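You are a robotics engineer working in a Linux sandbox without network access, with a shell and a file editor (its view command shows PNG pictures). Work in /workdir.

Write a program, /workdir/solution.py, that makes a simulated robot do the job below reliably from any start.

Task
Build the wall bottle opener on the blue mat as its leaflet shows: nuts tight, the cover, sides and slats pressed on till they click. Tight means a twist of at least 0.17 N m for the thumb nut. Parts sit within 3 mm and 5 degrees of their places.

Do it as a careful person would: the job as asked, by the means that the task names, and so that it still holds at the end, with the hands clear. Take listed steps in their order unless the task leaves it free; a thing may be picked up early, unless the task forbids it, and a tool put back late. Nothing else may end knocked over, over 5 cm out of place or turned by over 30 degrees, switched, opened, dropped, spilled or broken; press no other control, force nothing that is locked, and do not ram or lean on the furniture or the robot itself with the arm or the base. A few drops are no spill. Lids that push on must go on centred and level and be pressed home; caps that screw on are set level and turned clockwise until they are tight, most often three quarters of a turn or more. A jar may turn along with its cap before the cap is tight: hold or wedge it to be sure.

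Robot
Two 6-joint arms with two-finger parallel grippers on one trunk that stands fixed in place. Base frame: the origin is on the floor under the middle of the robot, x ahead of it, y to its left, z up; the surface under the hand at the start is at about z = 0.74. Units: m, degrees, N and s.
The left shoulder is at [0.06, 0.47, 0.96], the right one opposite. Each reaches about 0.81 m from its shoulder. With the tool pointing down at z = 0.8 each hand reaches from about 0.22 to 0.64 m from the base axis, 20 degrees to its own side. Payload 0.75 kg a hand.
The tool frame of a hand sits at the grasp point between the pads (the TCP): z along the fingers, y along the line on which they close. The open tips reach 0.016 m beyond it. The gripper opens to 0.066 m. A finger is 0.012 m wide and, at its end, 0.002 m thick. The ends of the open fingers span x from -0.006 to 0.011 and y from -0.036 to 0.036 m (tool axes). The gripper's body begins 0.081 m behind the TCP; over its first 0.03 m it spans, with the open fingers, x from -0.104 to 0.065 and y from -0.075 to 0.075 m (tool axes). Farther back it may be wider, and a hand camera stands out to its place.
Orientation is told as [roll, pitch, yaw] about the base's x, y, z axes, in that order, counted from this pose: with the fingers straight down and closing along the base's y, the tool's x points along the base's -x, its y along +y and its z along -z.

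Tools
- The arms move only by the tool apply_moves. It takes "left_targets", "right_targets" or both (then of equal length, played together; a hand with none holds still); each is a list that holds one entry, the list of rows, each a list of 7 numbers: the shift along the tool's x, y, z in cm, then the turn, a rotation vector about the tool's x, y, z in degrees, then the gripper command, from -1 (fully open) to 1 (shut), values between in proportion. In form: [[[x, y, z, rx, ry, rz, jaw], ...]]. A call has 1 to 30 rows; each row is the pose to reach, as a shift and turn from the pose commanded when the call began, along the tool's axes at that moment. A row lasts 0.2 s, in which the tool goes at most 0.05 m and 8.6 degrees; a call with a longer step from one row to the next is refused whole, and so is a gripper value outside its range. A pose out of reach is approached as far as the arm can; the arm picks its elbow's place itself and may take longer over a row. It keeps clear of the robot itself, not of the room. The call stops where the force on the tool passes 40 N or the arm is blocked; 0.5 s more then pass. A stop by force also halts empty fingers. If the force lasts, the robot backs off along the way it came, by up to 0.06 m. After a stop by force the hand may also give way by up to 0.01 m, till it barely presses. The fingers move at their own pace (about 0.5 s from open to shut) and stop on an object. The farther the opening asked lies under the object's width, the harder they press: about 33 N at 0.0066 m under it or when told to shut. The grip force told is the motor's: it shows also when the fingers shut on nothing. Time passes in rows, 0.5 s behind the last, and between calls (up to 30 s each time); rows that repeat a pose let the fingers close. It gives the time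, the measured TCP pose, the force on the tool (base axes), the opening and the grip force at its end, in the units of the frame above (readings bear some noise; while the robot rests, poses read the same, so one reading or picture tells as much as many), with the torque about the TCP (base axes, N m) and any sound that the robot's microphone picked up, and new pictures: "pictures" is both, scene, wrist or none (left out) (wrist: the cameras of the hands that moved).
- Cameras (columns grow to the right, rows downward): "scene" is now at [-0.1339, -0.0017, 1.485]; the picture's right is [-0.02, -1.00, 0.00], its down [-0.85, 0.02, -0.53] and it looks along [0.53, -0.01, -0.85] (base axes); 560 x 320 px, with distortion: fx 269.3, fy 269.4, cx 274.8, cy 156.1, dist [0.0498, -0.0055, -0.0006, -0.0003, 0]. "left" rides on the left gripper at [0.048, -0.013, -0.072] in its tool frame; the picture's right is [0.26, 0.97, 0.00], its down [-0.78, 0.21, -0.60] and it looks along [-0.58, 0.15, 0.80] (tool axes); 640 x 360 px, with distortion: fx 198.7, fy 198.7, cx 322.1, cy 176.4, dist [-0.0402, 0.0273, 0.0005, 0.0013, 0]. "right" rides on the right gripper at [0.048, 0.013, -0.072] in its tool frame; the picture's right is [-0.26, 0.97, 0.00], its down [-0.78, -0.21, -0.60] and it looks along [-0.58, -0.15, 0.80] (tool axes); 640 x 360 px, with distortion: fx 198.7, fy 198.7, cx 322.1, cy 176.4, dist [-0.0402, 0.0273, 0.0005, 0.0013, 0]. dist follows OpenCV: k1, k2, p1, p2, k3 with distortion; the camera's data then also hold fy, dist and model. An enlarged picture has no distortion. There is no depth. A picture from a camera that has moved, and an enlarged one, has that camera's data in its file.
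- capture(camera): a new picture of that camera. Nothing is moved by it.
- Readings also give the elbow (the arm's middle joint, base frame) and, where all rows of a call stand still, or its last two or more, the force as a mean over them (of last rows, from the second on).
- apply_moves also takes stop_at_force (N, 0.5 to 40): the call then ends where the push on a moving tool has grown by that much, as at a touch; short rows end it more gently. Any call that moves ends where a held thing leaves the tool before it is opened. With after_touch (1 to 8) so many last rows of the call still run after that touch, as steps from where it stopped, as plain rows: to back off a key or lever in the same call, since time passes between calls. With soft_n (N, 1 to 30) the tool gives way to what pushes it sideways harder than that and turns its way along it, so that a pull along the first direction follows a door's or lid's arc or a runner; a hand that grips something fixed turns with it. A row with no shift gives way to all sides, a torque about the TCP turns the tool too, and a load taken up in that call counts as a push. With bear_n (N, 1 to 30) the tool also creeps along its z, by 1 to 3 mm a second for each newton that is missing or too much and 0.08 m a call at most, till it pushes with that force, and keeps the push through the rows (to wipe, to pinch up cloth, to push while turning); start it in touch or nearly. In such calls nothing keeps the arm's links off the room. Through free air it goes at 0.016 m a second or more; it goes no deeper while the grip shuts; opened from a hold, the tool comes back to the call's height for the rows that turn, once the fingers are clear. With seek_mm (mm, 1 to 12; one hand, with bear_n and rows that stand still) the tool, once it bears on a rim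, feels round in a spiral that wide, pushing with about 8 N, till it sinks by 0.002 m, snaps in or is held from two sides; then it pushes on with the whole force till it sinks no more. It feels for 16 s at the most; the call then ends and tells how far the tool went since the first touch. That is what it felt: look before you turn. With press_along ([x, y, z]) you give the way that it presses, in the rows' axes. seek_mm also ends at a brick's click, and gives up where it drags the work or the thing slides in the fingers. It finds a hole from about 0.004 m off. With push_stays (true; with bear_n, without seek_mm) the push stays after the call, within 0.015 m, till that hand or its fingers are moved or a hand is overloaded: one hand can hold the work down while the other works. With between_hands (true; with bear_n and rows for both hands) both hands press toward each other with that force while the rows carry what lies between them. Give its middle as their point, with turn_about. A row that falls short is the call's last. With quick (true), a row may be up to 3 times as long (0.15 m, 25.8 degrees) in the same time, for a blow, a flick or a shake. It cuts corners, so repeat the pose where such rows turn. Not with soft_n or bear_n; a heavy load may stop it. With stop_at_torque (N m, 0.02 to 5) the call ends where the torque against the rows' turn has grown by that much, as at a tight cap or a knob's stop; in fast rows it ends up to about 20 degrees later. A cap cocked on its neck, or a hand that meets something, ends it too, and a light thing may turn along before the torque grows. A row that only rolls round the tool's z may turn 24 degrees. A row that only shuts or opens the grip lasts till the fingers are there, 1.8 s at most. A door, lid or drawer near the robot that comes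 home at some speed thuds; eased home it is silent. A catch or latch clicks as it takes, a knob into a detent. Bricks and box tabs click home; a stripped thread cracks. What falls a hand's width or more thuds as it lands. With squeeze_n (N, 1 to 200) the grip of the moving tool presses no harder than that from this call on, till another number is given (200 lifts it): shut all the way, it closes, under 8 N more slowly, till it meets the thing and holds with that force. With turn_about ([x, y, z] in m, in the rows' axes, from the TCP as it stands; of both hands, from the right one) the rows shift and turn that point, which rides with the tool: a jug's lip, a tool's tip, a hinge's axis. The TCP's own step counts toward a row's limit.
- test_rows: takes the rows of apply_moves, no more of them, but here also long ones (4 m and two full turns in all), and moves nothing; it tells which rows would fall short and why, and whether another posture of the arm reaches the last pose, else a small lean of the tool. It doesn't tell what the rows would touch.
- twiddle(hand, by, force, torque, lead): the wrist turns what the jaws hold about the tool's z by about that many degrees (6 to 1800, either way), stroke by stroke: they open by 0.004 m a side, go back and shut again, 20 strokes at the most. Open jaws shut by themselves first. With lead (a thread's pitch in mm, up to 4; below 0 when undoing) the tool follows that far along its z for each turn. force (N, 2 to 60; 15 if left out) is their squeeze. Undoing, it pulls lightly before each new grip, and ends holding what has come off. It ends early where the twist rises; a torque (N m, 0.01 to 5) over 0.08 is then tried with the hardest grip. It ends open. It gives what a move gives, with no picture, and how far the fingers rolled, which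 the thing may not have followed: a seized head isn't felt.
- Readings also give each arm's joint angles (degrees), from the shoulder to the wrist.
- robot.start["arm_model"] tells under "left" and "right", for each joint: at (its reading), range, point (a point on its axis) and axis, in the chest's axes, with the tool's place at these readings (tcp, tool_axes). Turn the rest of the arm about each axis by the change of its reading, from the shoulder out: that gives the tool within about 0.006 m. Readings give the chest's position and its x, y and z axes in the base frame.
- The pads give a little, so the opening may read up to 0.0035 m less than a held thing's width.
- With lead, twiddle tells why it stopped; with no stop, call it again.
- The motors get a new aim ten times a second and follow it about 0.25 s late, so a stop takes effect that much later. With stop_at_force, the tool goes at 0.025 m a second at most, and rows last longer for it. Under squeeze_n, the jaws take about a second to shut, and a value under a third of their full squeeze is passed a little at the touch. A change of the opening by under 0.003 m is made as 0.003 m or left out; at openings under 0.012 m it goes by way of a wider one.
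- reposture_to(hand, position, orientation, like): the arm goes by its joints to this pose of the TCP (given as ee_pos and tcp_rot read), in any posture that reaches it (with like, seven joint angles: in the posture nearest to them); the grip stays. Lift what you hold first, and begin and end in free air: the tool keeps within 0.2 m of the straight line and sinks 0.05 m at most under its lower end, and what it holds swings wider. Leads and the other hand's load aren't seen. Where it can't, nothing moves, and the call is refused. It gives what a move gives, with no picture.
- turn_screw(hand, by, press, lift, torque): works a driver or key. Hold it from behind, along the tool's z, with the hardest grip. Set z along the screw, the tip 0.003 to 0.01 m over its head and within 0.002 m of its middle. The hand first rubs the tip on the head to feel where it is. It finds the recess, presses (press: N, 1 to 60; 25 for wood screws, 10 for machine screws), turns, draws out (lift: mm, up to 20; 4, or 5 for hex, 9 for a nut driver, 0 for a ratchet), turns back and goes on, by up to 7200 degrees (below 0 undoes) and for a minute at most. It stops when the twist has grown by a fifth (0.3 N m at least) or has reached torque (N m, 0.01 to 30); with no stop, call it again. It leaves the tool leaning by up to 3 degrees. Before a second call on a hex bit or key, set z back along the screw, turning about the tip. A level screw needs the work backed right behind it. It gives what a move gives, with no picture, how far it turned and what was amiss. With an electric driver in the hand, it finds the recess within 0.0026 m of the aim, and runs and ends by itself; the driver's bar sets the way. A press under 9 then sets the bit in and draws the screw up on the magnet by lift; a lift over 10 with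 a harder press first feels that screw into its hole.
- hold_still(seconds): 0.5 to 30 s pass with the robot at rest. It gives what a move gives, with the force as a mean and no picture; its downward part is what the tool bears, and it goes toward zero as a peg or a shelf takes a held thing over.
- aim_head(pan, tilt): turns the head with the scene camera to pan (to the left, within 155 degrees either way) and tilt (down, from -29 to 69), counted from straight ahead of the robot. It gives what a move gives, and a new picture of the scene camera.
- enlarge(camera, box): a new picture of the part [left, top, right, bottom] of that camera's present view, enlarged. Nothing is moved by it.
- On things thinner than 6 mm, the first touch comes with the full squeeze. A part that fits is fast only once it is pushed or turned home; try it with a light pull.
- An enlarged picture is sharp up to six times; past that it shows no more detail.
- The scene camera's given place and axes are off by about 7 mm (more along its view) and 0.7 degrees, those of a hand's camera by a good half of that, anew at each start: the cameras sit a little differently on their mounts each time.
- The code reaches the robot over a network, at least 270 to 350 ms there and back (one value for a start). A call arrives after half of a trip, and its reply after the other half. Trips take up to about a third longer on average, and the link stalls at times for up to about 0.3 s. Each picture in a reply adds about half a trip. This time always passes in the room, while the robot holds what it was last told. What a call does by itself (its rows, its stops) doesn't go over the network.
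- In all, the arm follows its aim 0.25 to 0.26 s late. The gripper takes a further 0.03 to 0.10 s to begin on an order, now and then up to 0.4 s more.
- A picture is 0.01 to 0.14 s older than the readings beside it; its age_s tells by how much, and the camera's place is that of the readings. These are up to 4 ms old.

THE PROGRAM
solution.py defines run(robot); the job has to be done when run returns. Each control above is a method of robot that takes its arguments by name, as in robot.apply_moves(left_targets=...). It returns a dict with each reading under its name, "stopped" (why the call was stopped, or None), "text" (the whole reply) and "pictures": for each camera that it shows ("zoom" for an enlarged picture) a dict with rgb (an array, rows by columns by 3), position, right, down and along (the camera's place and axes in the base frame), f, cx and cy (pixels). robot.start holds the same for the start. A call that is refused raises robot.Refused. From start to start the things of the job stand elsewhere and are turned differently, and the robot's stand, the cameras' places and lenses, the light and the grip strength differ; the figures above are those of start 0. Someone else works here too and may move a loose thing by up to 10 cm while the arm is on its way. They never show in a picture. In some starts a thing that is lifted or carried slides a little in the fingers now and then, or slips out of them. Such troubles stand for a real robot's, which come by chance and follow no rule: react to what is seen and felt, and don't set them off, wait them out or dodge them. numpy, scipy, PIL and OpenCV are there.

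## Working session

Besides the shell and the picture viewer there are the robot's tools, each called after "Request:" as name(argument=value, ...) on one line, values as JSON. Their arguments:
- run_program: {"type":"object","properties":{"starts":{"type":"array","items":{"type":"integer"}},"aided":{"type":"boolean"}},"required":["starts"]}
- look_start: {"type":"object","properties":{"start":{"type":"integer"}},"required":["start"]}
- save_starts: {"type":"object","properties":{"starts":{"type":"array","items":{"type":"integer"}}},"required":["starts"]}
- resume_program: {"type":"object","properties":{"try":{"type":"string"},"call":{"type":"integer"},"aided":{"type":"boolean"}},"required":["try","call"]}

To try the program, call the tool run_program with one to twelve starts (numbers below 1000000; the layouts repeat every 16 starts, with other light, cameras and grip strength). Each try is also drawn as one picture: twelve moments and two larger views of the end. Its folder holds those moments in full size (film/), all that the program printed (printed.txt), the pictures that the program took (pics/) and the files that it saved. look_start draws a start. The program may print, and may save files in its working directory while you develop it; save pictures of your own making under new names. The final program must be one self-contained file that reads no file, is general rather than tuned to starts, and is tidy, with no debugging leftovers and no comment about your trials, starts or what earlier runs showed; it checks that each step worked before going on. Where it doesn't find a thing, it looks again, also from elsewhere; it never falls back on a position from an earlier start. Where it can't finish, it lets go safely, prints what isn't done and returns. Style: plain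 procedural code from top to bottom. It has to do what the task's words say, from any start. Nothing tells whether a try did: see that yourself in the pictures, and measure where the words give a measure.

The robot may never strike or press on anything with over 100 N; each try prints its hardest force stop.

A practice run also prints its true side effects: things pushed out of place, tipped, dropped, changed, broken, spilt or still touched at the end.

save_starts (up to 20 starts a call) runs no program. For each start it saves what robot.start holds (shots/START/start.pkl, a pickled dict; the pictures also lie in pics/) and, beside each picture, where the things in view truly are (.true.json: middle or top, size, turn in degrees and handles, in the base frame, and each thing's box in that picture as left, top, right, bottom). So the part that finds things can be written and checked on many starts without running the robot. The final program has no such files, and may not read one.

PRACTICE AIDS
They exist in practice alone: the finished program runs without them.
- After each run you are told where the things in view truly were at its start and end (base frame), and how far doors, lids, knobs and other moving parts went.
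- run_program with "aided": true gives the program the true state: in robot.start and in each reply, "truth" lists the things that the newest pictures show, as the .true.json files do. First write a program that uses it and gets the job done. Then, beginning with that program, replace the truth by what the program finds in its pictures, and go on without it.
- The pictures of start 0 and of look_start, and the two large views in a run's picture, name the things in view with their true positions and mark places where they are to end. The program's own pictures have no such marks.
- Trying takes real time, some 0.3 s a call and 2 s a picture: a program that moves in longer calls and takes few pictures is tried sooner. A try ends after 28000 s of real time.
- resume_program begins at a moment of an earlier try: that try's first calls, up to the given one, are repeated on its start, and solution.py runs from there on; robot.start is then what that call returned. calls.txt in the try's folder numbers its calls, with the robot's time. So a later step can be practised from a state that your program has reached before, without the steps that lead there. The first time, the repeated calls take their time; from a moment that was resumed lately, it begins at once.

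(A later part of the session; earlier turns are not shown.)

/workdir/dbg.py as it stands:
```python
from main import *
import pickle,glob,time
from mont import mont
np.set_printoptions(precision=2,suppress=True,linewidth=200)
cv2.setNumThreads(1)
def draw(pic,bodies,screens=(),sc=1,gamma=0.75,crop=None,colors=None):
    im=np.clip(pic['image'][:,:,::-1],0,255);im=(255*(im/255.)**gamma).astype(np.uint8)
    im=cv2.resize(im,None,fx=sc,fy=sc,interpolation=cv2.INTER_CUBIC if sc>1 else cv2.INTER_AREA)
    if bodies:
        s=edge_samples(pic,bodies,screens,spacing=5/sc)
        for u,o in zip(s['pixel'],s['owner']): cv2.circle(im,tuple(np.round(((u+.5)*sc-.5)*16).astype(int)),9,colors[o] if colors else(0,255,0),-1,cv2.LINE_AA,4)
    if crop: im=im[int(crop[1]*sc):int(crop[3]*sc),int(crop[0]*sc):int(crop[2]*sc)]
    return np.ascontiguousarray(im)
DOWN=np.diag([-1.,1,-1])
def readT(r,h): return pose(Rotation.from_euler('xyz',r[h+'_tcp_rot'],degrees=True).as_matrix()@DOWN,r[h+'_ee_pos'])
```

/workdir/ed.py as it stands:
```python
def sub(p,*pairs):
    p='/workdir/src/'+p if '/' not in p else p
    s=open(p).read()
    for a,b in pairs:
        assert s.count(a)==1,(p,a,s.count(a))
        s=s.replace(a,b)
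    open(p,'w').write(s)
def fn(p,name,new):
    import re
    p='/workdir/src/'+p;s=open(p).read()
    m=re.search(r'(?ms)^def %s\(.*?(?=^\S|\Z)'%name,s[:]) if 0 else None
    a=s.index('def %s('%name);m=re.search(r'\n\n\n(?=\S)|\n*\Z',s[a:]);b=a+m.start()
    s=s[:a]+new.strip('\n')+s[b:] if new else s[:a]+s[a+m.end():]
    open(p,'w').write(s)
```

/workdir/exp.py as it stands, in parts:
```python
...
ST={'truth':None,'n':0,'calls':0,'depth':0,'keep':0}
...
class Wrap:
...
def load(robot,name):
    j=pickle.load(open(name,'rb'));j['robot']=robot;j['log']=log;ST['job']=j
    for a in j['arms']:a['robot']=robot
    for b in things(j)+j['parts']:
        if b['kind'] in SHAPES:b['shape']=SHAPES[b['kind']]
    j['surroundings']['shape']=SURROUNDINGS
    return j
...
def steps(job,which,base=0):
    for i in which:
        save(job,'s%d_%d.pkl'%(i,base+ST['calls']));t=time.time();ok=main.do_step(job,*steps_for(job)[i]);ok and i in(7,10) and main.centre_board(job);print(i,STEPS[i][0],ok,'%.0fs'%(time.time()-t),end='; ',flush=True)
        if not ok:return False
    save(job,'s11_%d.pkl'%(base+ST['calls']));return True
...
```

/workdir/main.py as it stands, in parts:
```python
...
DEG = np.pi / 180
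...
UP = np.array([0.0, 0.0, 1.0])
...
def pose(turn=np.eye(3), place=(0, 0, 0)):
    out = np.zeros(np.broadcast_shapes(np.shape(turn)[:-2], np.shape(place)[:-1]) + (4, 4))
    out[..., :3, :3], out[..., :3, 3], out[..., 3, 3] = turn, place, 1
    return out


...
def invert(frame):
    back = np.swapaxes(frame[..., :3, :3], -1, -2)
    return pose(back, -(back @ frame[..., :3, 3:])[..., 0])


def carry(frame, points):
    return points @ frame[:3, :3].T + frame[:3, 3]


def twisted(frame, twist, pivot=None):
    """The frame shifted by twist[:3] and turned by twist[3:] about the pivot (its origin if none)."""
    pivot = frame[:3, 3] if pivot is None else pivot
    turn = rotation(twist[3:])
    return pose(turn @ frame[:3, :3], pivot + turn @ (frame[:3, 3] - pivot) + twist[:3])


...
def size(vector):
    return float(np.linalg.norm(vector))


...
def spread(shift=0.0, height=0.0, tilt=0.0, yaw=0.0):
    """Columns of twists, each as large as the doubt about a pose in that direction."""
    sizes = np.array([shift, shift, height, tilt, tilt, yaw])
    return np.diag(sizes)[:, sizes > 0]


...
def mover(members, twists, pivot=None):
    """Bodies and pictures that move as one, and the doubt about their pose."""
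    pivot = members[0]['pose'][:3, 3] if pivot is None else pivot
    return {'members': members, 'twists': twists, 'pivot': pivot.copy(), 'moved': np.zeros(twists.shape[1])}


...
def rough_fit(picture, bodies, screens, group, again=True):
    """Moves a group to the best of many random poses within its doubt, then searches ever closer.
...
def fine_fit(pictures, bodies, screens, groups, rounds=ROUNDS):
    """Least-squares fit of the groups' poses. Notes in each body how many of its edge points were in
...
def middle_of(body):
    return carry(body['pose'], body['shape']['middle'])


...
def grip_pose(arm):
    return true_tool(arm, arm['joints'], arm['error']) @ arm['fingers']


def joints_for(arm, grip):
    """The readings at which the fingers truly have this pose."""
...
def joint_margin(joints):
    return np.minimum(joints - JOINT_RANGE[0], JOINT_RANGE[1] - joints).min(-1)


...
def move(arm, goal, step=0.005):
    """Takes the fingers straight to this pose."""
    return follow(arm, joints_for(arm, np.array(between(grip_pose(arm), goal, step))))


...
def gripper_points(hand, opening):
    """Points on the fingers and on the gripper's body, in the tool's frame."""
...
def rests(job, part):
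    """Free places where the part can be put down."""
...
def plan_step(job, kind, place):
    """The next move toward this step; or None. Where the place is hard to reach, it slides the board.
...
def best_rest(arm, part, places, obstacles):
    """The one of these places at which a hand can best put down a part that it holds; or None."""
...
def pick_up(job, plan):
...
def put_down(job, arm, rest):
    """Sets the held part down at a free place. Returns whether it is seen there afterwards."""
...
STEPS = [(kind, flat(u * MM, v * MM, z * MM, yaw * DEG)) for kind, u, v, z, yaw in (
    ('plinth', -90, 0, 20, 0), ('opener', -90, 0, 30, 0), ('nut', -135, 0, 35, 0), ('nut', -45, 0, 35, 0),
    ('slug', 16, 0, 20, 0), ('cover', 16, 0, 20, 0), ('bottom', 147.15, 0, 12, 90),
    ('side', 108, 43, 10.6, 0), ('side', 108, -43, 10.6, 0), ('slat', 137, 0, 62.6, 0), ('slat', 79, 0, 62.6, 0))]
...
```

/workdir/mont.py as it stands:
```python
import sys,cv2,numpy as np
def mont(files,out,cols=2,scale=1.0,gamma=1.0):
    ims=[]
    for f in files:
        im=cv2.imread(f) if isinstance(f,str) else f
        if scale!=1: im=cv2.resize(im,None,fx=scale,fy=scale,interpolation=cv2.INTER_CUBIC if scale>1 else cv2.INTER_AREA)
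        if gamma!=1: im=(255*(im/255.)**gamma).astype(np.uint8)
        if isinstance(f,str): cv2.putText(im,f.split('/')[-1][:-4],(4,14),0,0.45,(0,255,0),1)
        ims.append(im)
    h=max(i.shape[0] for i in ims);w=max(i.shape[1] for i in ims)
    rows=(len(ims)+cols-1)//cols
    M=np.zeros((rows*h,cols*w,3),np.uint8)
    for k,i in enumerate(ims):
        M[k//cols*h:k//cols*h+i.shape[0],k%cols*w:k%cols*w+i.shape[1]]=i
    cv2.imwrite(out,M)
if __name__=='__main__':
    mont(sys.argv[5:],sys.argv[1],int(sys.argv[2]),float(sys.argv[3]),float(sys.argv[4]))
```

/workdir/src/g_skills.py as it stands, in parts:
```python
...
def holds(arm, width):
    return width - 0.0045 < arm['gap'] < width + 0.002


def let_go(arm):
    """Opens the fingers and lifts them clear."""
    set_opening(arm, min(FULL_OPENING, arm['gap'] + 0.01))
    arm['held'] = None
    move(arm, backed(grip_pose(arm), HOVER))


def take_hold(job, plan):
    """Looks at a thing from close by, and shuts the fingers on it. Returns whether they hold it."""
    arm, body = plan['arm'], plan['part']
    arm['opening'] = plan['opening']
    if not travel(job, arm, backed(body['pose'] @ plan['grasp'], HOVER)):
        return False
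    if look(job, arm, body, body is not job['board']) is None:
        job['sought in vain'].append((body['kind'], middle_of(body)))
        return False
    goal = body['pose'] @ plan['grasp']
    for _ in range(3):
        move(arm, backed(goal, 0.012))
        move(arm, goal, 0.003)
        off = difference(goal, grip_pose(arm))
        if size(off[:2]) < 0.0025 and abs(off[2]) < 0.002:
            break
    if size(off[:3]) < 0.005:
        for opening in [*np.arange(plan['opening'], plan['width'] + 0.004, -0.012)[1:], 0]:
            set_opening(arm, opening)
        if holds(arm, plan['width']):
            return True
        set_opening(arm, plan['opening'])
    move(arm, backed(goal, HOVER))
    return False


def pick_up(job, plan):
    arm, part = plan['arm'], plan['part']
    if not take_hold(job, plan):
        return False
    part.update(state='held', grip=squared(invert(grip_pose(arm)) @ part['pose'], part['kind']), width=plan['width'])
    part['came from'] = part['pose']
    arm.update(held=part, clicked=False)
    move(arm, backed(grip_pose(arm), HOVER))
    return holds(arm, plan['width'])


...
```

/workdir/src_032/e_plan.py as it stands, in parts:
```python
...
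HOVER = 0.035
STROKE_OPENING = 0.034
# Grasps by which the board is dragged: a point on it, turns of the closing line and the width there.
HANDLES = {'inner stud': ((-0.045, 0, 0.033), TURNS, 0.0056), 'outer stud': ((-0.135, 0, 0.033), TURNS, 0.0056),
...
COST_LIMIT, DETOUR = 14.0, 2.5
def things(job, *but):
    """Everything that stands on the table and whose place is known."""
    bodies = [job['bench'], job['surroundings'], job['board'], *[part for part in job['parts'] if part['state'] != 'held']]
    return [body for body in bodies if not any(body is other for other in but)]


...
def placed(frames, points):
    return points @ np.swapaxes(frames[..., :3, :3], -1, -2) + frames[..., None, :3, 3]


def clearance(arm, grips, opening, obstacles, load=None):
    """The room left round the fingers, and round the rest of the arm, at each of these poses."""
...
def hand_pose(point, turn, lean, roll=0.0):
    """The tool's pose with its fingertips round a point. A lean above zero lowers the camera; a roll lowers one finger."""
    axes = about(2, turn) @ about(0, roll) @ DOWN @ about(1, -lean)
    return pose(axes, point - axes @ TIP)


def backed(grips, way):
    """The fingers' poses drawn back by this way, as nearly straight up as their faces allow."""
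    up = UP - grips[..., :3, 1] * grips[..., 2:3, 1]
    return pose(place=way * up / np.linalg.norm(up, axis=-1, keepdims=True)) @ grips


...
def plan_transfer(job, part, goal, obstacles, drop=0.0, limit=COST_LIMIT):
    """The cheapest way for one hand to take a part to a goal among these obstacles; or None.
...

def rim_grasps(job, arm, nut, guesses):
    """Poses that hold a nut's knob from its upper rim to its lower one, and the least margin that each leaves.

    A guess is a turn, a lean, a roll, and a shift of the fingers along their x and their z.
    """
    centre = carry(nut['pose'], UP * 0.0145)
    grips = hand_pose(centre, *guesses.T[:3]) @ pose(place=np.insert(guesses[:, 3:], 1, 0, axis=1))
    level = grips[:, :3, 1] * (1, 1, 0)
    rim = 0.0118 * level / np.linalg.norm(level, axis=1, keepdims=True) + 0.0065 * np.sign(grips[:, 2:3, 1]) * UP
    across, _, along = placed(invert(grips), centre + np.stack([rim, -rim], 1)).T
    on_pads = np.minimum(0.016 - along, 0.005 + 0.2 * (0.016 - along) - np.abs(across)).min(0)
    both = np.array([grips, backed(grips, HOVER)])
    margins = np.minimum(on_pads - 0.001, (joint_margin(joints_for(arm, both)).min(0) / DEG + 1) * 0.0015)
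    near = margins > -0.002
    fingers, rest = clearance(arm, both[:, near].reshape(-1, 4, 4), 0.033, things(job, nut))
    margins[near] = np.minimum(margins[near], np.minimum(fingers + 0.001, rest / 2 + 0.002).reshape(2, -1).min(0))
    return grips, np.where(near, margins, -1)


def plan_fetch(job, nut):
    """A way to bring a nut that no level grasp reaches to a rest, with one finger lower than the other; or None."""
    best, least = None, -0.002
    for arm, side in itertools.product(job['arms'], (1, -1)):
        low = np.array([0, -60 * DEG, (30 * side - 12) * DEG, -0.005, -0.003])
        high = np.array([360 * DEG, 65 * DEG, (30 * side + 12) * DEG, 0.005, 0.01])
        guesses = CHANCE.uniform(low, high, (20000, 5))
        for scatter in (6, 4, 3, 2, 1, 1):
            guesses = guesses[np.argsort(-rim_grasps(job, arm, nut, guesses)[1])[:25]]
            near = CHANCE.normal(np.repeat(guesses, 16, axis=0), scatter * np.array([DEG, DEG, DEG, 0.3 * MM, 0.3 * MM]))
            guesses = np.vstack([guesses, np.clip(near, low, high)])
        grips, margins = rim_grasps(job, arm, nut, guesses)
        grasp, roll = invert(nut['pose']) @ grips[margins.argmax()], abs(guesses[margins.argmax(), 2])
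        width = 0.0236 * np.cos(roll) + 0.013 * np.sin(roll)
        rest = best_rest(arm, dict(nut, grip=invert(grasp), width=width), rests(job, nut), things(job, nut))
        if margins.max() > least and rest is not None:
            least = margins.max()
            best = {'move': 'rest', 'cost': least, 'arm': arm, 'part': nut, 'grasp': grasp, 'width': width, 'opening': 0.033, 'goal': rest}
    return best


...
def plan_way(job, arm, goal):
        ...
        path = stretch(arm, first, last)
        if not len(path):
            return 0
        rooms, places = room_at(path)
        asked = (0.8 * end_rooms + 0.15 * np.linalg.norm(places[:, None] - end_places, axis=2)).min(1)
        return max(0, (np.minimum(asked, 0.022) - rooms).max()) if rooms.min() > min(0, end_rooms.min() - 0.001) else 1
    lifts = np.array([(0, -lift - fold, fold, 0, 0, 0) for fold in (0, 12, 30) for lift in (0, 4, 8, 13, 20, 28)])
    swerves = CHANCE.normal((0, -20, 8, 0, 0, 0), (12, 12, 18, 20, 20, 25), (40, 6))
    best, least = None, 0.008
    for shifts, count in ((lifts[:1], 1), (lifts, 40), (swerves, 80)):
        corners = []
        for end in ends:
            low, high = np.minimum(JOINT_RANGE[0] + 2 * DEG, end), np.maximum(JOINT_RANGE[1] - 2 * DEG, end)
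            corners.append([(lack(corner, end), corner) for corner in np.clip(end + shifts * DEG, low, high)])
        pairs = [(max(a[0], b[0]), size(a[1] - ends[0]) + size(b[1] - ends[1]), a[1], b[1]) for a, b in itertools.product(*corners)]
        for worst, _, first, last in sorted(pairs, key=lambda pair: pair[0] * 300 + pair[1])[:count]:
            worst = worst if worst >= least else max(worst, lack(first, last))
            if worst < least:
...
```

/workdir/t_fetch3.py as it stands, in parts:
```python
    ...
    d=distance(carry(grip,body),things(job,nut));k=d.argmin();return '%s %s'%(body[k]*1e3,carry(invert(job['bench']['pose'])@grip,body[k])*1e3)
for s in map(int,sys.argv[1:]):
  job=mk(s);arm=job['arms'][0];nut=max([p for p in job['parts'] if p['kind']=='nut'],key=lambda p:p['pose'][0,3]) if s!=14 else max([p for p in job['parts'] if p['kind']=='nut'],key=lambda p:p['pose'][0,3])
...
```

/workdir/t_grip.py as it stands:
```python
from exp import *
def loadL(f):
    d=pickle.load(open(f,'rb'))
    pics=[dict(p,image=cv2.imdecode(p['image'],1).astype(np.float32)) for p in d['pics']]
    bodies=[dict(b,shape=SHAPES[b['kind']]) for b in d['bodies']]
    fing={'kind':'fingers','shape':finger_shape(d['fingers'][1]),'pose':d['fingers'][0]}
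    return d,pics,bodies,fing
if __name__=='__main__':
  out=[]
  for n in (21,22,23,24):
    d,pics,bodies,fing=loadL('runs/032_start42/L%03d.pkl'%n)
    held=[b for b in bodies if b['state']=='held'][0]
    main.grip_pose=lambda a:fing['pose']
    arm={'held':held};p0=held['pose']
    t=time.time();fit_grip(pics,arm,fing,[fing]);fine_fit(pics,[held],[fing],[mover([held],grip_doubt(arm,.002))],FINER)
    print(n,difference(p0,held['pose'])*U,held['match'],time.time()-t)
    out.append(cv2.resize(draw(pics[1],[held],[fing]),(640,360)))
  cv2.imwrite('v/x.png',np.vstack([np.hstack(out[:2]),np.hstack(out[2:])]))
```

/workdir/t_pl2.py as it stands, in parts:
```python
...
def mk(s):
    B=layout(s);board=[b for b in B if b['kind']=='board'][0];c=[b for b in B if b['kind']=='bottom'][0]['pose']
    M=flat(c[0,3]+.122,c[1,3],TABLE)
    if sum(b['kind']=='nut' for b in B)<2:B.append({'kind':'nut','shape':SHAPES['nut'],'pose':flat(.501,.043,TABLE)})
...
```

View /workdir/v/x.png

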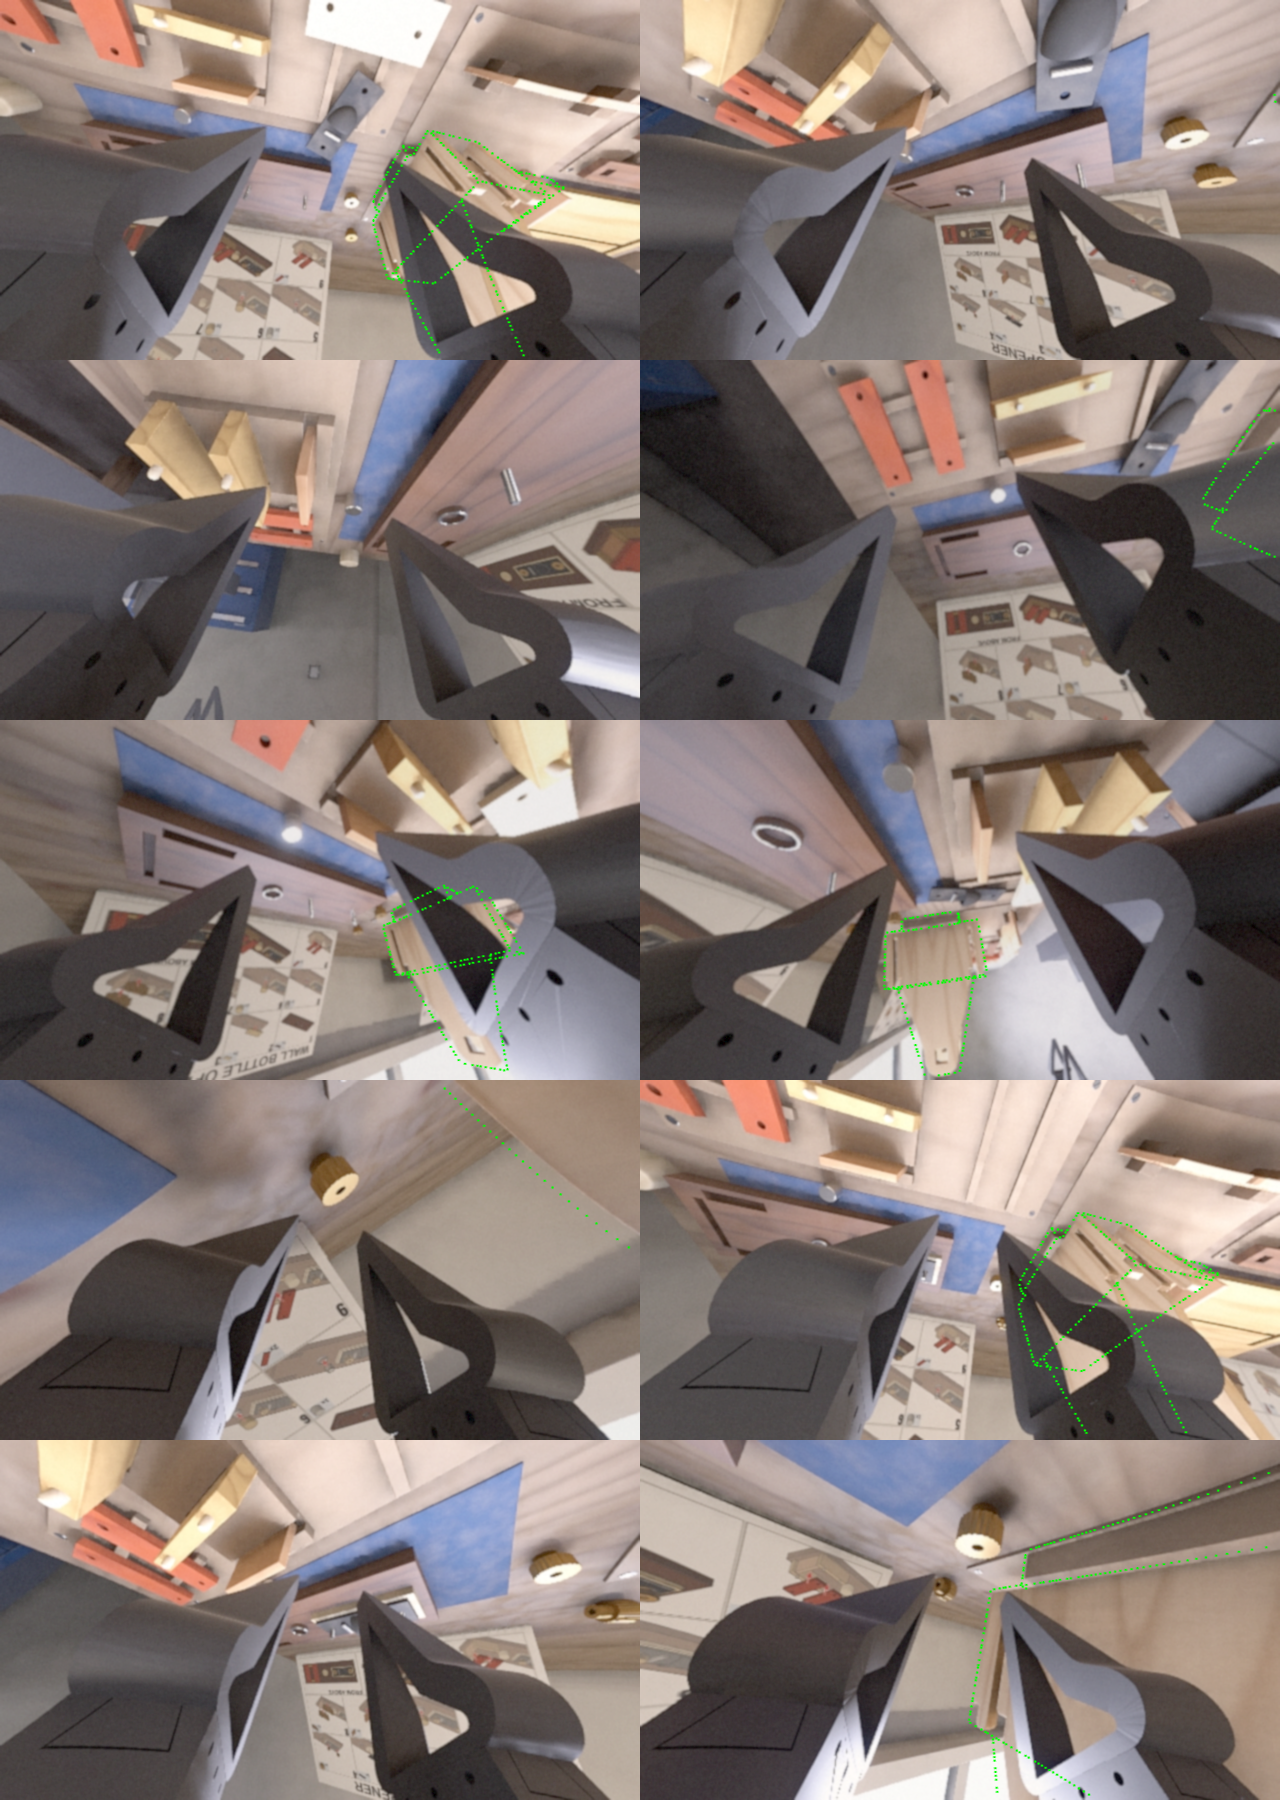

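```bash
cd /workdir; export PYTHONPATH=.:$PYTHONPATH OMP_NUM_THREADS=1; cat > /tmp/e2.py <<'EOF'
from ed import *
fn('e_plan.py','rim_grasps','''
def rim_grasps(job, arm, nut, guesses):
    """Poses that hold a nut's knob with one finger lower than the other, and the least margin that each leaves.

    A guess is a turn, a lean, a roll, and a shift of the fingers along their x and their z.
    """
    centre = carry(nut['pose'], UP * 0.0145)
    grips = hand_pose(centre, *guesses.T[:3]) @ pose(place=np.insert(guesses[:, 3:], 1, 0, axis=1))
    level = grips[:, :3, 1] * (1, 1, 0)
    rim = 0.0118 * level / np.linalg.norm(level, axis=1, keepdims=True)
    flanks = np.stack([side * rim + height * UP for side in (1, -1) for height in np.linspace(-0.0065, 0.0065, 5)], 1)
    across, _, along = placed(invert(grips), centre + flanks).T
    on_pads = np.minimum(0.016 - along, 0.006 + 0.2 * (0.016 - along) - np.abs(across)).reshape(2, 5, -1).max(1).min(0)
    both = np.array([grips, backed(grips, HOVER)])
    margins = np.minimum(on_pads, (joint_margin(joints_for(arm, both)).min(0) / DEG + 2.3) * 0.003)
    near = margins > -0.002
    fingers, rest = clearance(arm, both[:, near].reshape(-1, 4, 4), RIM_OPENING, things(job, nut))
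    margins[near] = np.minimum(margins[near], np.minimum(2 * fingers + 0.003, rest / 2 + 0.005).reshape(2, -1).min(0))
    return grips, np.where(near, margins, -1)
''')
sub('e_plan.py',("STROKE_OPENING = 0.034\n","STROKE_OPENING, RIM_OPENING = 0.034, 0.031\n"),
("best, least = None, -0.002\n    for arm, side","best, least = None, 0\n    for arm, side"),
("(30 * side - 12) * DEG, -0.005, -0.003])","(26 * side - 16) * DEG, -0.005, -0.004])"),
("(30 * side + 12) * DEG, 0.005, 0.01])","(26 * side + 16) * DEG, 0.005, 0.01])"),
("""'part': nut, 'grasp': grasp, 'width': width, 'opening': 0.033, 'goal': rest}""","""'part': nut, 'grasp': grasp, 'width': width,
                    'opening': RIM_OPENING, 'goal': rest, 'any hold': True}"""))
sub('g_skills.py',("        if holds(arm, plan['width']):\n            return True\n        set_opening","        if holds(arm, plan['width']) or 'any hold' in plan and arm['gap'] > 0.008:\n            return True\n        set_opening"),
("part['kind']), width=plan['width'])","part['kind']), width=arm['gap'] + 0.001)"),
("""    move(arm, backed(grip_pose(arm), HOVER))
    return holds(arm, plan['width'])""","""    move(arm, backed(grip_pose(arm), HOVER))
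    return holds(arm, part['width'])"""))
EOF
python3 /tmp/e2.py; python3 build.py; grep -h 'finger_gap' runs/032_start45/replies.txt | sort | uniq -c | sort -k1nr | head -0; cat > t_fetch4.py <<'EOF'
from t_pl2 import *
from t_fetch3 import terms
np.set_printoptions(precision=1,suppress=True,linewidth=200)
for s in (12,14,4):
  job=mk(s)
  for nut in [p for p in job['parts'] if p['kind']=='nut']:
    if plan_transfer(job,nut,nut['pose'],things(job,nut),0,1.6*COST_LIMIT):continue
    for i in range(3):
      t=time.time();pl=plan_fetch(job,nut)
      if not pl:print(s,None);continue
      g=nut['pose']@pl['grasp'];arm=pl['arm']
      print(s,arm['hand'],'%.1f'%(pl['cost']*1e3),'roll %.0f'%(np.arcsin(g[2,1])/DEG),'lean %.0f'%(-np.arcsin(g[2,0])/DEG),joints_for(arm,g)/DEG,np.array(clearance(arm,g[None],.031,things(job,nut))).ravel()*1e3,'%.1fs'%(time.time()-t))
EOF
sed -i 's/^for s in map(int,sys.argv\[1:\]):/for s in map(int,sys.argv[1:] if __name__=="__main__" else []):/' t_fetch3.py; python3 t_fetch4.py
```

```text
12 left 2.2 roll 36 lean 26 [-38.3  69.1  42.7  52.2  54.5 -34.2] [-0.3 -5.7] 10.0s
12 left 1.8 roll 37 lean 25 [-38.3  68.8  43.4  52.3  53.9 -33.5] [-0.  -5.8] 10.1s
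12 left 2.1 roll 36 lean 26 [-38.3  68.8  43.6  52.8  53.8 -34.6] [-0.4 -5.7] 10.4s
14 left 5.9 roll -24 lean -9 [ -6.5  67.3  37.5 -25.2  64.9 -40.5] [1.6 2.1] 12.0s
14 left 6.2 roll -23 lean -8 [ -6.8  68.1  35.6 -23.4  66.  -41.8] [1.6 2.4] 11.5s
14 left 6.1 roll -22 lean -9 [ -6.8  68.2  35.3 -23.6  66.4 -43.4] [2.  2.8] 12.1s
```

```bash
cd /workdir; cat > solution.py <<'EOF'
import sys; sys.path.insert(0,'/workdir')
from exp import *
def run(robot):
    job=load(Wrap(robot),'/workdir/runs/032_start28/s2_151.pkl');ST['keep']=1
    plan=plan_step(job,*STEPS[2]);arm=plan['arm'];print(plan['cost'])
    ok=pick_up(job,plan);print(ok,arm['gap'])
    if ok:print(put_down(job,arm,plan['goal']))
EOF
```

```text
(no output)
```

Request:
resume_program(try="032_start28", call=151, aided=true)

```text
start 28: the program ran to its end; ended at 328 s after 17 calls; force stops 0; side effects: op nut0 is still touched; picture: runs/036_start28/film.png
truly, at the start (base frame, m): back board middle [0.561, -0.073, 0.766], turned -91.0 degrees; pale plinth middle [0.32, 0.085, 0.757], turned -90.0 degrees; cast opener middle [0.426, 0.084, 0.762], turned -20.0 degrees; crate bottom middle [0.413, -0.06, 0.771], turned -90.0 degrees; magnet slug middle [0.463, -0.114, 0.752], turned 91.0 degrees; thumb nut middle [0.656, 0.173, 0.75], turned 96.0 degrees; crate side middle [0.313, -0.06, 0.777], turned -90.0 degrees; crate slat middle [0.363, -0.165, 0.757], turned -90.0 degrees; thumb nut middle [0.56, 0.142, 0.75], turned 36.0 degrees; crate side middle [0.363, -0.06, 0.777], turned -90.0 degrees; crate slat middle [0.363, -0.235, 0.757], turned -90.0 degrees; magnet cover middle [0.492, -0.304, 0.753], turned -120.0 degrees; end panel middle [0.505, 0.204, 0.874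], turned 0.0 degrees; end panel middle [0.505, 0.268, 0.874], turned 0.0 degrees; long divider middle [0.335, 0.307, 0.786], turned -90.0 degrees; leaflet middle [0.788, -0.067, 0.873], turned -91.0 degrees
truly, at the end (base frame, m): back board middle [0.545, -0.115, 0.766], turned -90.0 degrees; pale plinth middle [0.545, -0.024, 0.767], turned -90.0 degrees; cast opener middle [0.545, -0.025, 0.782], turned -89.0 degrees; crate bottom middle [0.413, -0.06, 0.771], turned -90.0 degrees; thumb nut middle [0.409, 0.02, 0.792], turned 66.0 degrees; crate side middle [0.313, -0.06, 0.777], turned -90.0 degrees; crate slat middle [0.363, -0.165, 0.757], turned -90.0 degrees; thumb nut middle [0.56, 0.142, 0.75], turned 36.0 degrees; crate side middle [0.363, -0.06, 0.777], turned -90.0 degrees; crate slat middle [0.363, -0.235, 0.757], turned -90.0 degrees; magnet cover middle [0.492, -0.304, 0.753], turned -120.0 degrees; end panel middle [0.505, 0.204, 0.874], turned 0.0 degrees; end panel middle [0.505, 0.268, 0.874], turned 0.0 degrees; long divider middle [0.335, 0.307, 0.786], turned -90.0 degrees; short divider middle [0.505, 0.333, 0.781], turned 0.0 degrees; leaflet middle [0.788, -0.067, 0.873], turned -91.0 degrees
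0.0020240144851133707
True 0.0145
False
```

```bash
cd /workdir; cat runs/036_start28/log.txt; python3 mont.py v/x.png 1 1 .7 runs/036_start28/L00*.jpg;  sed -n '/^#5 /,/^#13 /p' runs/036_start28/replies.txt | grep 'left_ee\|left_tcp\|left_wrist\|gap\|joint\|^#' | grep -v right_
```

```text
#0 take_hold
 #6 L1 ok x1 m0.83 brd 0.00/0 cam 1.5/0.1 nut 0.83/250 true [-288.  111.    8.] err [-0.1  0.7 -0.2] tilt 0/0
#15 L2 BAD x5 m0.64 brd 0.76/266 cam 1.6/0.2 nut 0.38/227 true [-134. -136.   51.] err [ 2.4 -2.3  1. ] tilt 0/28
#17 L3 BAD x5 m0.65 brd 0.74/270 cam 0.0/0.0 nut 0.37/212 true [-135. -136.   50.] err [ 3.  -3.7  1.1] tilt 1/28
#5 capture {'camera': 'left'}
#6 enlarge {'camera': 'left', 'box': [256, 51, 416, 141]}
#7 apply_moves {}
left_ee_pos: [0.6489, 0.1615, 0.7681]
left_tcp_rot: [41.5, -24.5, -42.6]
left_wrist_force: [2.7, -1.5, 3.5]
left_finger_gap: 0.0316
left_joint angles: [38.7, 69.1, 0.0, 41.9, -51.5, 54.9, 31.2]
left joints allow a turn about the tool's z of: [200.0, -140.0]
#8 apply_moves {}
left_ee_pos: [0.6495, 0.1624, 0.7632]
left_tcp_rot: [42.3, -24.5, -43.6]
left_wrist_force: [6.1, -10.4, 6.8]
left_finger_gap: 0.0307
left_joint angles: [38.7, 69.3, 0.0, 42.6, -52.8, 54.0, 32.0]
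left joints allow a turn about the tool's z of: [200.0, -140.0]
#9 apply_moves {}
left_ee_pos: [0.6466, 0.1601, 0.7648]
left_tcp_rot: [40.9, -24.1, -42.5]
left_wrist_force: [-0.9, 0.9, -6.0]
left_finger_gap: 0.0316
left_joint angles: [38.8, 69.2, 0.0, 41.9, -50.7, 54.9, 30.8]
left joints allow a turn about the tool's z of: [200.0, -140.0]
#10 apply_moves {}
left_ee_pos: [0.6521, 0.168, 0.7643]
left_tcp_rot: [41.4, -24.6, -42.2]
left_wrist_force: [-0.6, 0.9, 2.7]
left_finger_gap: 0.0316
left_joint angles: [38.1, 69.0, 0.0, 42.7, -51.7, 54.1, 31.7]
left joints allow a turn about the tool's z of: [200.0, -140.0]
#11 apply_moves {}
left_ee_pos: [0.6537, 0.1663, 0.7682]
left_tcp_rot: [42.0, -25.0, -43.1]
left_wrist_force: [1.5, -2.1, 3.4]
left_finger_gap: 0.0148
left_joint angles: [38.2, 68.9, 0.0, 42.6, -52.5, 53.8, 31.8]
left joints allow a turn about the tool's z of: [200.0, -140.0]
#12 apply_moves {}
left_ee_pos: [0.6421, 0.1456, 0.7859]
left_tcp_rot: [41.9, -24.2, -43.1]
left_wrist_force: [2.2, -2.0, -6.8]
left_finger_gap: 0.0145
left_joint angles: [40.4, 68.6, 0.0, 39.2, -50.2, 58.2, 29.2]
left joints allow a turn about the tool's z of: [200.0, -140.0]
#13 apply_moves {}
```

View /workdir/v/x.png

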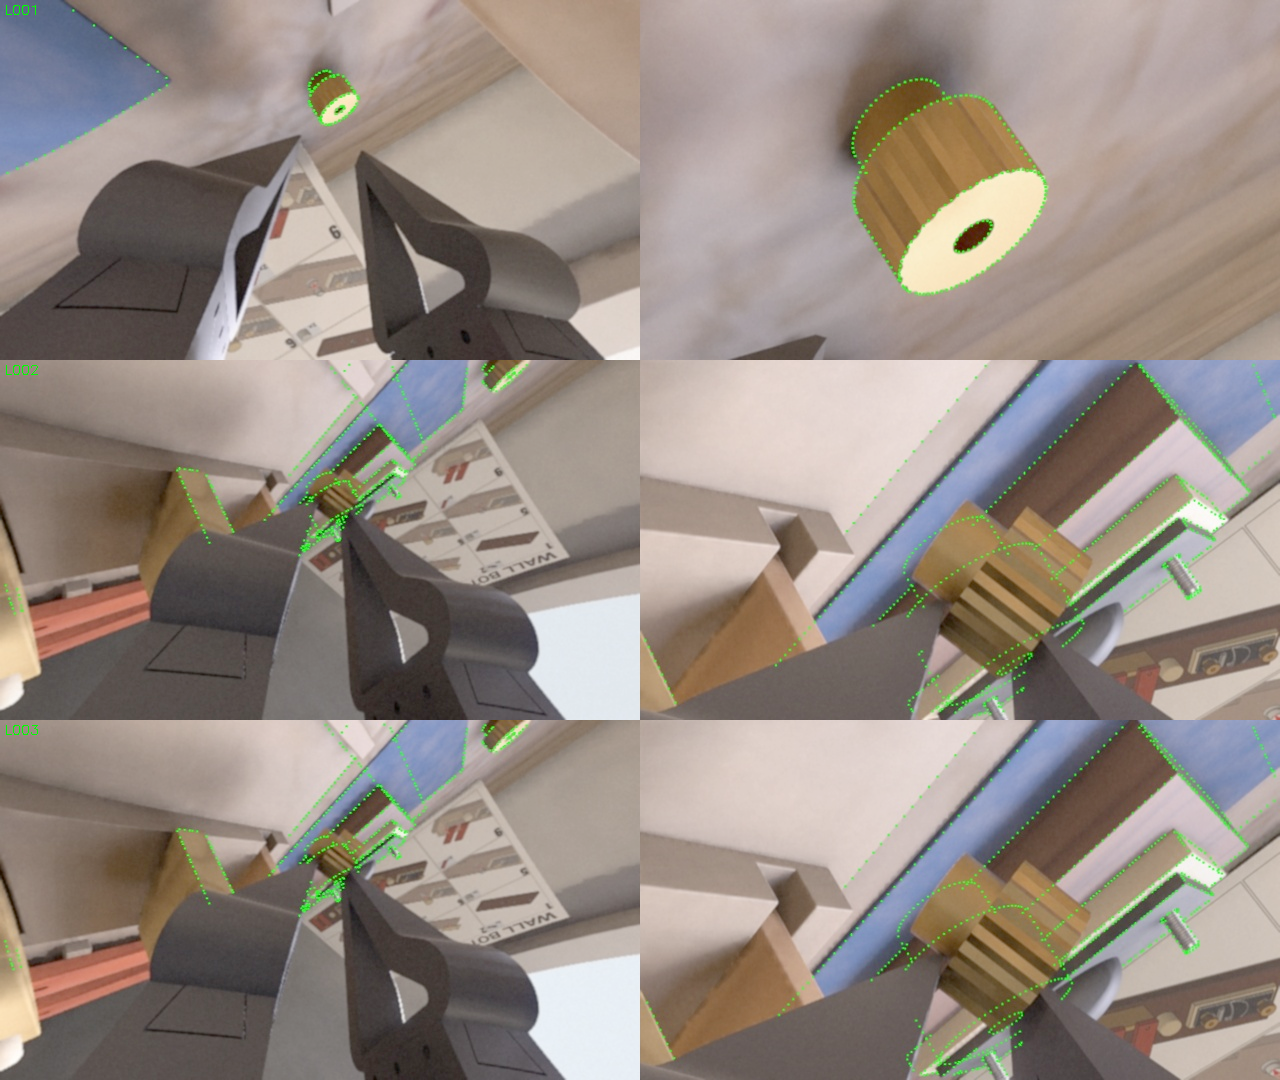

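```bash
cd /workdir; export PYTHONPATH=.:$PYTHONPATH OMP_NUM_THREADS=1; cat > t_grip3.py <<'EOF'
from t_grip import *
class R: start=pickle.load(open('shots/0/start.pkl','rb'))
ST['f']=sys.stdout
job=load(R,'runs/032_start28/s2_151.pkl');arm=job['arms'][0];I=[]
for n in (2,3):
    d,pics,bodies,fing=loadL('runs/036_start28/L%03d.pkl'%n)
    held=[b for b in bodies if b['state']=='held'][0];p0=held['pose'];res=[];t=time.time()
    for k in range(40):
        tr=dict(held,pose=twisted(p0,CHANCE.normal(0,[.003]*3+[18*DEG]*3),middle_of(held)))
        g=mover([tr],spread(.003,.003,8*DEG),middle_of(tr));rough_fit(pics[0],[tr],[fing],g,False);fine_fit(pics[:1],[tr],[fing],[g]);fine_fit(pics,[tr],[fing],[g]);res.append(tr)
    res.sort(key=lambda b:-b['match']);print(time.time()-t,[round(b['match'],2) for b in res[:20]]);b=res[0]
    G=invert(fing['pose'])@b['pose'];print(G[:3,2]*100,carry(G,UP*.0145)*1e3,np.degrees(np.arccos(b['pose'][2,2])))
    I.append(cv2.resize(draw(pics[1],[b],[fing]),(640,360)))
    nut=max([p for p in job['parts'] if p['kind']=='nut'],key=lambda p:p['pose'][0,3])
    r=best_rest(arm,dict(nut,grip=G,width=.0155),rests(job,nut),things(job,nut));print(r)
    for tilt in (0,5,10,15):
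      ax=np.cross(G[:3,2],(0,0,-1));ax/=size(ax)
      g=invert(twisted(G,np.r_[0,0,0,ax*tilt*DEG]));f,bd=gripper_points('left',.0235);print(tilt,carry(g,f)[:,2].min()*1e3,carry(g,bd)[:,2].min()*1e3)
cv2.imwrite('v/x.png',np.hstack(I))
EOF
python3 t_grip3.py
```

```text
0.8501746654510498 [np.float64(0.56), np.float64(0.48), np.float64(0.47), np.float64(0.47), np.float64(0.47), np.float64(0.46), np.float64(0.46), np.float64(0.46), np.float64(0.46), np.float64(0.46), np.float64(0.45), np.float64(0.45), np.float64(0.45), np.float64(0.44), np.float64(0.44), np.float64(0.43), np.float64(0.43), np.float64(0.42), np.float64(0.42), np.float64(0.42)]
[ -0.6  64.8 -76.1] [ 0.  -5.2  5. ] 24.260280262895236
[[ 0.9  0.5 -0.   0.4]
 [-0.5  0.9  0.   0. ]
 [-0.  -0.   1.   0.7]
 [ 0.   0.   0.   1. ]]
0 -0.11849460589946625 36.07843171407308
5 -0.10507563444835458 45.558807234651184
10 -0.09085697397269096 54.69245272301367
15 -0.07594683706415098 63.40985562194812
0.7509055137634277 [np.float64(0.66), np.float64(0.62), np.float64(0.57), np.float64(0.54), np.float64(0.51), np.float64(0.51), np.float64(0.51), np.float64(0.5), np.float64(0.5), np.float64(0.5), np.float64(0.49), np.float64(0.49), np.float64(0.48), np.float64(0.48), np.float64(0.48), np.float64(0.47), np.float64(0.46), np.float64(0.46), np.float64(0.46), np.float64(0.46)]
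[-45.   76.6 -45.9] [-1.4 -2.2 13.3] 14.309259472477043
None
0 -0.348924635210357 -10.252900466831218
5 1.1516012065991323 0.3522364168417509
10 1.495555895266832 10.954692568696393
15 1.8281285005302128 21.47377689547901
```

View /workdir/v/x.png

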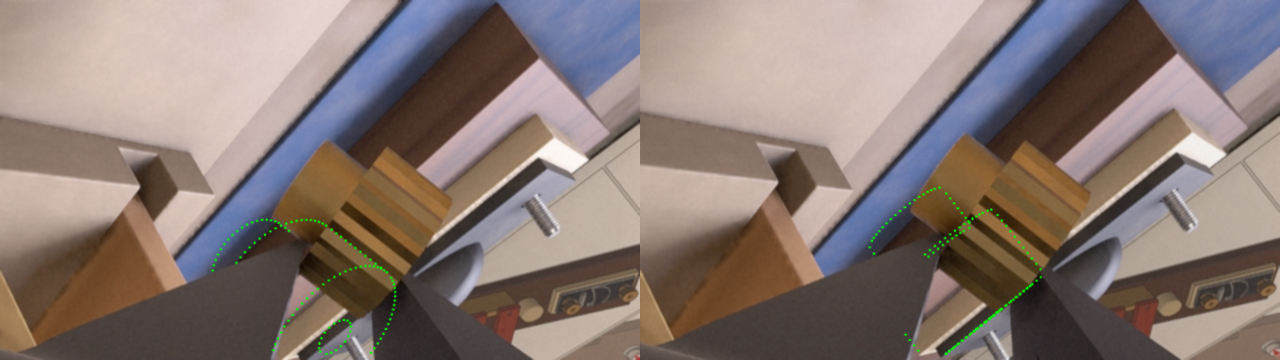

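```bash
cd /workdir; cat > solution.py <<'EOF'
import sys; sys.path.insert(0,'/workdir')
from exp import *
def run(robot):
    job=load(Wrap(robot),'/workdir/runs/032_start28/s2_151.pkl');ST['keep']=1
    main.screw_tight=lambda *a:True
    steps(job,[2],151)
EOF
```

```text
(no output)
```

Request:
resume_program(try="032_start28", call=151, aided=true)

```text
start 28: the program ran to its end; ended at 436 s after 65 calls; force stops 0; side effects: none; picture: runs/037_start28/film.png
truly, at the start (base frame, m): back board middle [0.561, -0.073, 0.766], turned -91.0 degrees; pale plinth middle [0.32, 0.085, 0.757], turned -90.0 degrees; cast opener middle [0.426, 0.084, 0.762], turned -20.0 degrees; crate bottom middle [0.413, -0.06, 0.771], turned -90.0 degrees; magnet slug middle [0.463, -0.114, 0.752], turned 91.0 degrees; thumb nut middle [0.656, 0.173, 0.75], turned 96.0 degrees; crate side middle [0.313, -0.06, 0.777], turned -90.0 degrees; crate slat middle [0.363, -0.165, 0.757], turned -90.0 degrees; thumb nut middle [0.56, 0.142, 0.75], turned 36.0 degrees; crate side middle [0.363, -0.06, 0.777], turned -90.0 degrees; crate slat middle [0.363, -0.235, 0.757], turned -90.0 degrees; magnet cover middle [0.492, -0.304, 0.753], turned -120.0 degrees; end panel middle [0.505, 0.204, 0.874], turned 0.0 degrees; end panel middle [0.505, 0.268, 0.874], turned 0.0 degrees; long divider middle [0.335, 0.307, 0.786], turned -90.0 degrees; leaflet middle [0.788, -0.067, 0.873], turned -91.0 degrees
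truly, at the end (base frame, m): back board middle [0.544, -0.114, 0.766], turned -90.0 degrees; pale plinth middle [0.545, -0.023, 0.767], turned -90.0 degrees; cast opener middle [0.544, -0.024, 0.782], turned -89.0 degrees; crate bottom middle [0.413, -0.06, 0.771], turned -90.0 degrees; magnet slug middle [0.463, -0.114, 0.752], turned 91.0 degrees; thumb nut middle [0.424, 0.034, 0.756], turned -47.0 degrees; crate side middle [0.313, -0.061, 0.777], turned -90.0 degrees; crate slat middle [0.363, -0.165, 0.757], turned -90.0 degrees; thumb nut middle [0.544, 0.021, 0.793], turned -66.0 degrees; crate side middle [0.364, -0.061, 0.777], turned -90.0 degrees; crate slat middle [0.363, -0.235, 0.757], turned -90.0 degrees; magnet cover middle [0.492, -0.304, 0.753], turned -120.0 degrees; end panel middle [0.505, 0.204, 0.874], turned 0.0 degrees; end panel middle [0.505, 0.268, 0.874], turned 0.0 degrees; leaflet middle [0.788, -0.067, 0.873], turned -91.0 degrees; short divider middle [0.505, 0.333, 0.781], turned 0.0 degrees
2 nut True 252s;
```

```bash
cd /workdir; grep -v '  bear' runs/037_start28/log.txt | cut -c1-170 | head -70
```

```text
#0 PLAN nut ('rest', 'left', 0.0, 24, array([ 3., -2., 15.]))
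#0 take_hold
 #6 L1 ok x1 m0.83 brd 0.00/0 cam 1.6/0.1 nut 0.83/249 true [-288.  111.    8.] err [-0.1  0.6 -0.1] tilt 0/0
#14 put_down
 #17 L2 ok x1 m0.74 brd 0.78/292 cam 1.9/0.1 nut 0.85/245 true [-132. -139.   51.] err [ 0.5 -0.7  0.4] tilt 1/1 at [ 0.8 -2.  40.1 -0.8 -0.1  0.2]
 #24 L3 BAD x5 m0.58 brd 0.75/172 cam 2.6/0.6 nut 0.41/255 true [-149. -121.   14.] err [ 16.5 -18.5  -2.4] tilt 0/90
#24 put_down FALSE
#24 FAILED nut
#24 survey
#31 PLAN nut ('fit', 'left', 3.7, 40, array([ 0., -0., 12.]))
#31 take_hold
 #35 L4 ok x1 m0.82 brd 0.75/37 cam 2.5/0.1 nut 0.83/255 true [-257.   15.    8.] err [ 0.2 -0.6  0.2] tilt 0/0
#44 L5 ok x5 m0.70 brd 0.64/393 cam 0.9/0.5 nut 0.85/244 true [-134.   -1.   77.] err [ 0.3 -0.2  0.6] tilt 0/0 at [ 0.2 -1.7 32.1 -0.1  0.3 -0.1]
#45 lower_onto
 #48 L6 ok x5 m0.70 brd 0.61/368 cam 0.3/0.1 nut 0.86/244 true [-136.    0.   62.] err [ 1.  -0.4  0.3] tilt 1/1 at [-0.4 -0.3 16.8  0.2  0.5 -0.2]
 #53 L7 ok x1 m0.71 brd 0.64/316 cam 0.2/0.1 nut 0.86/244 true [-135.    1.   51.] err [ 0.  -0.9  0.6] tilt 0/0 at [ 0.   0.1  6.1  0.2  0.1 -0.3]
#53 catch_thread
#60 push_down
#65 L8 ok x5 m0.64 brd 0.65/362 cam 1.6/0.3 nut 0.76/255 true [-135.    0.   51.] err [ 0.2 -0.   0.1] tilt 0/0
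#65 over place [-0.03 -0.15  5.62] [-0.06 -0.21  5.55]
```

```bash
cd /workdir; grep '  bear' runs/037_start28/log.txt | head -2; sed -n '/^#15 /,/^#23 /p' runs/037_start28/replies.txt | grep 'left_ee\|left_tcp\|left_wrist\|gap\|heard\|^#' | grep -v right_ | paste -sd' ' | sed 's/#/\n#/g'; python3 mont.py v/x.png 1 1 .7 runs/037_start28/L00[23].jpg
```

```text
 #20   bear 2 [14.3  5.4 26.3 -1.5 -2.6  1.4] [-2.2, 13.2, 29.2]
 #50   bear 4 [-1.7 -0.2  9.8  0.1  0.3 -0.1] [1.4, -1.4, 4.7]

#15 apply_moves {} left_ee_pos: [0.396, 0.0134, 0.8068] left_tcp_rot: [41.3, -25.6, -72.9] left_wrist_force: [-0.5, 0.4, 0.6] left_finger_gap: 0.0255 
#16 capture {'camera': 'left'} 
#17 enlarge {'camera': 'left', 'box': [222, 70, 421, 182]} 
#18 apply_moves {} left_ee_pos: [0.4086, 0.0141, 0.794] left_tcp_rot: [42.5, -26.9, -72.8] left_wrist_force: [-1.7, 7.6, 14.2] left_finger_gap: 0.0252 
#19 apply_moves {} left_ee_pos: [0.4113, 0.0135, 0.7937] left_tcp_rot: [43.0, -27.7, -72.7] left_wrist_force: [-6.1, 19.5, 26.8] left_finger_gap: 0.0252 
#20 apply_moves {} left_ee_pos: [0.4116, 0.0139, 0.7931] left_tcp_rot: [42.6, -27.7, -72.2] left_wrist_force: [-2.2, 13.2, 29.2] left_finger_gap: 0.0252 
#21 apply_moves {} left_ee_pos: [0.4156, 0.016, 0.7949] left_tcp_rot: [42.7, -27.9, -71.8] left_wrist_force: [0.9, 5.7, 29.7] left_finger_gap: 0.0319 
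#22 apply_moves {} left_ee_pos: [0.4003, 0.0095, 0.8118] left_tcp_rot: [42.4, -26.5, -71.4] left_wrist_force: [-0.1, 4.0, -5.7] left_finger_gap: 0.0351 
#23 capture {'camera': 'left'}
```

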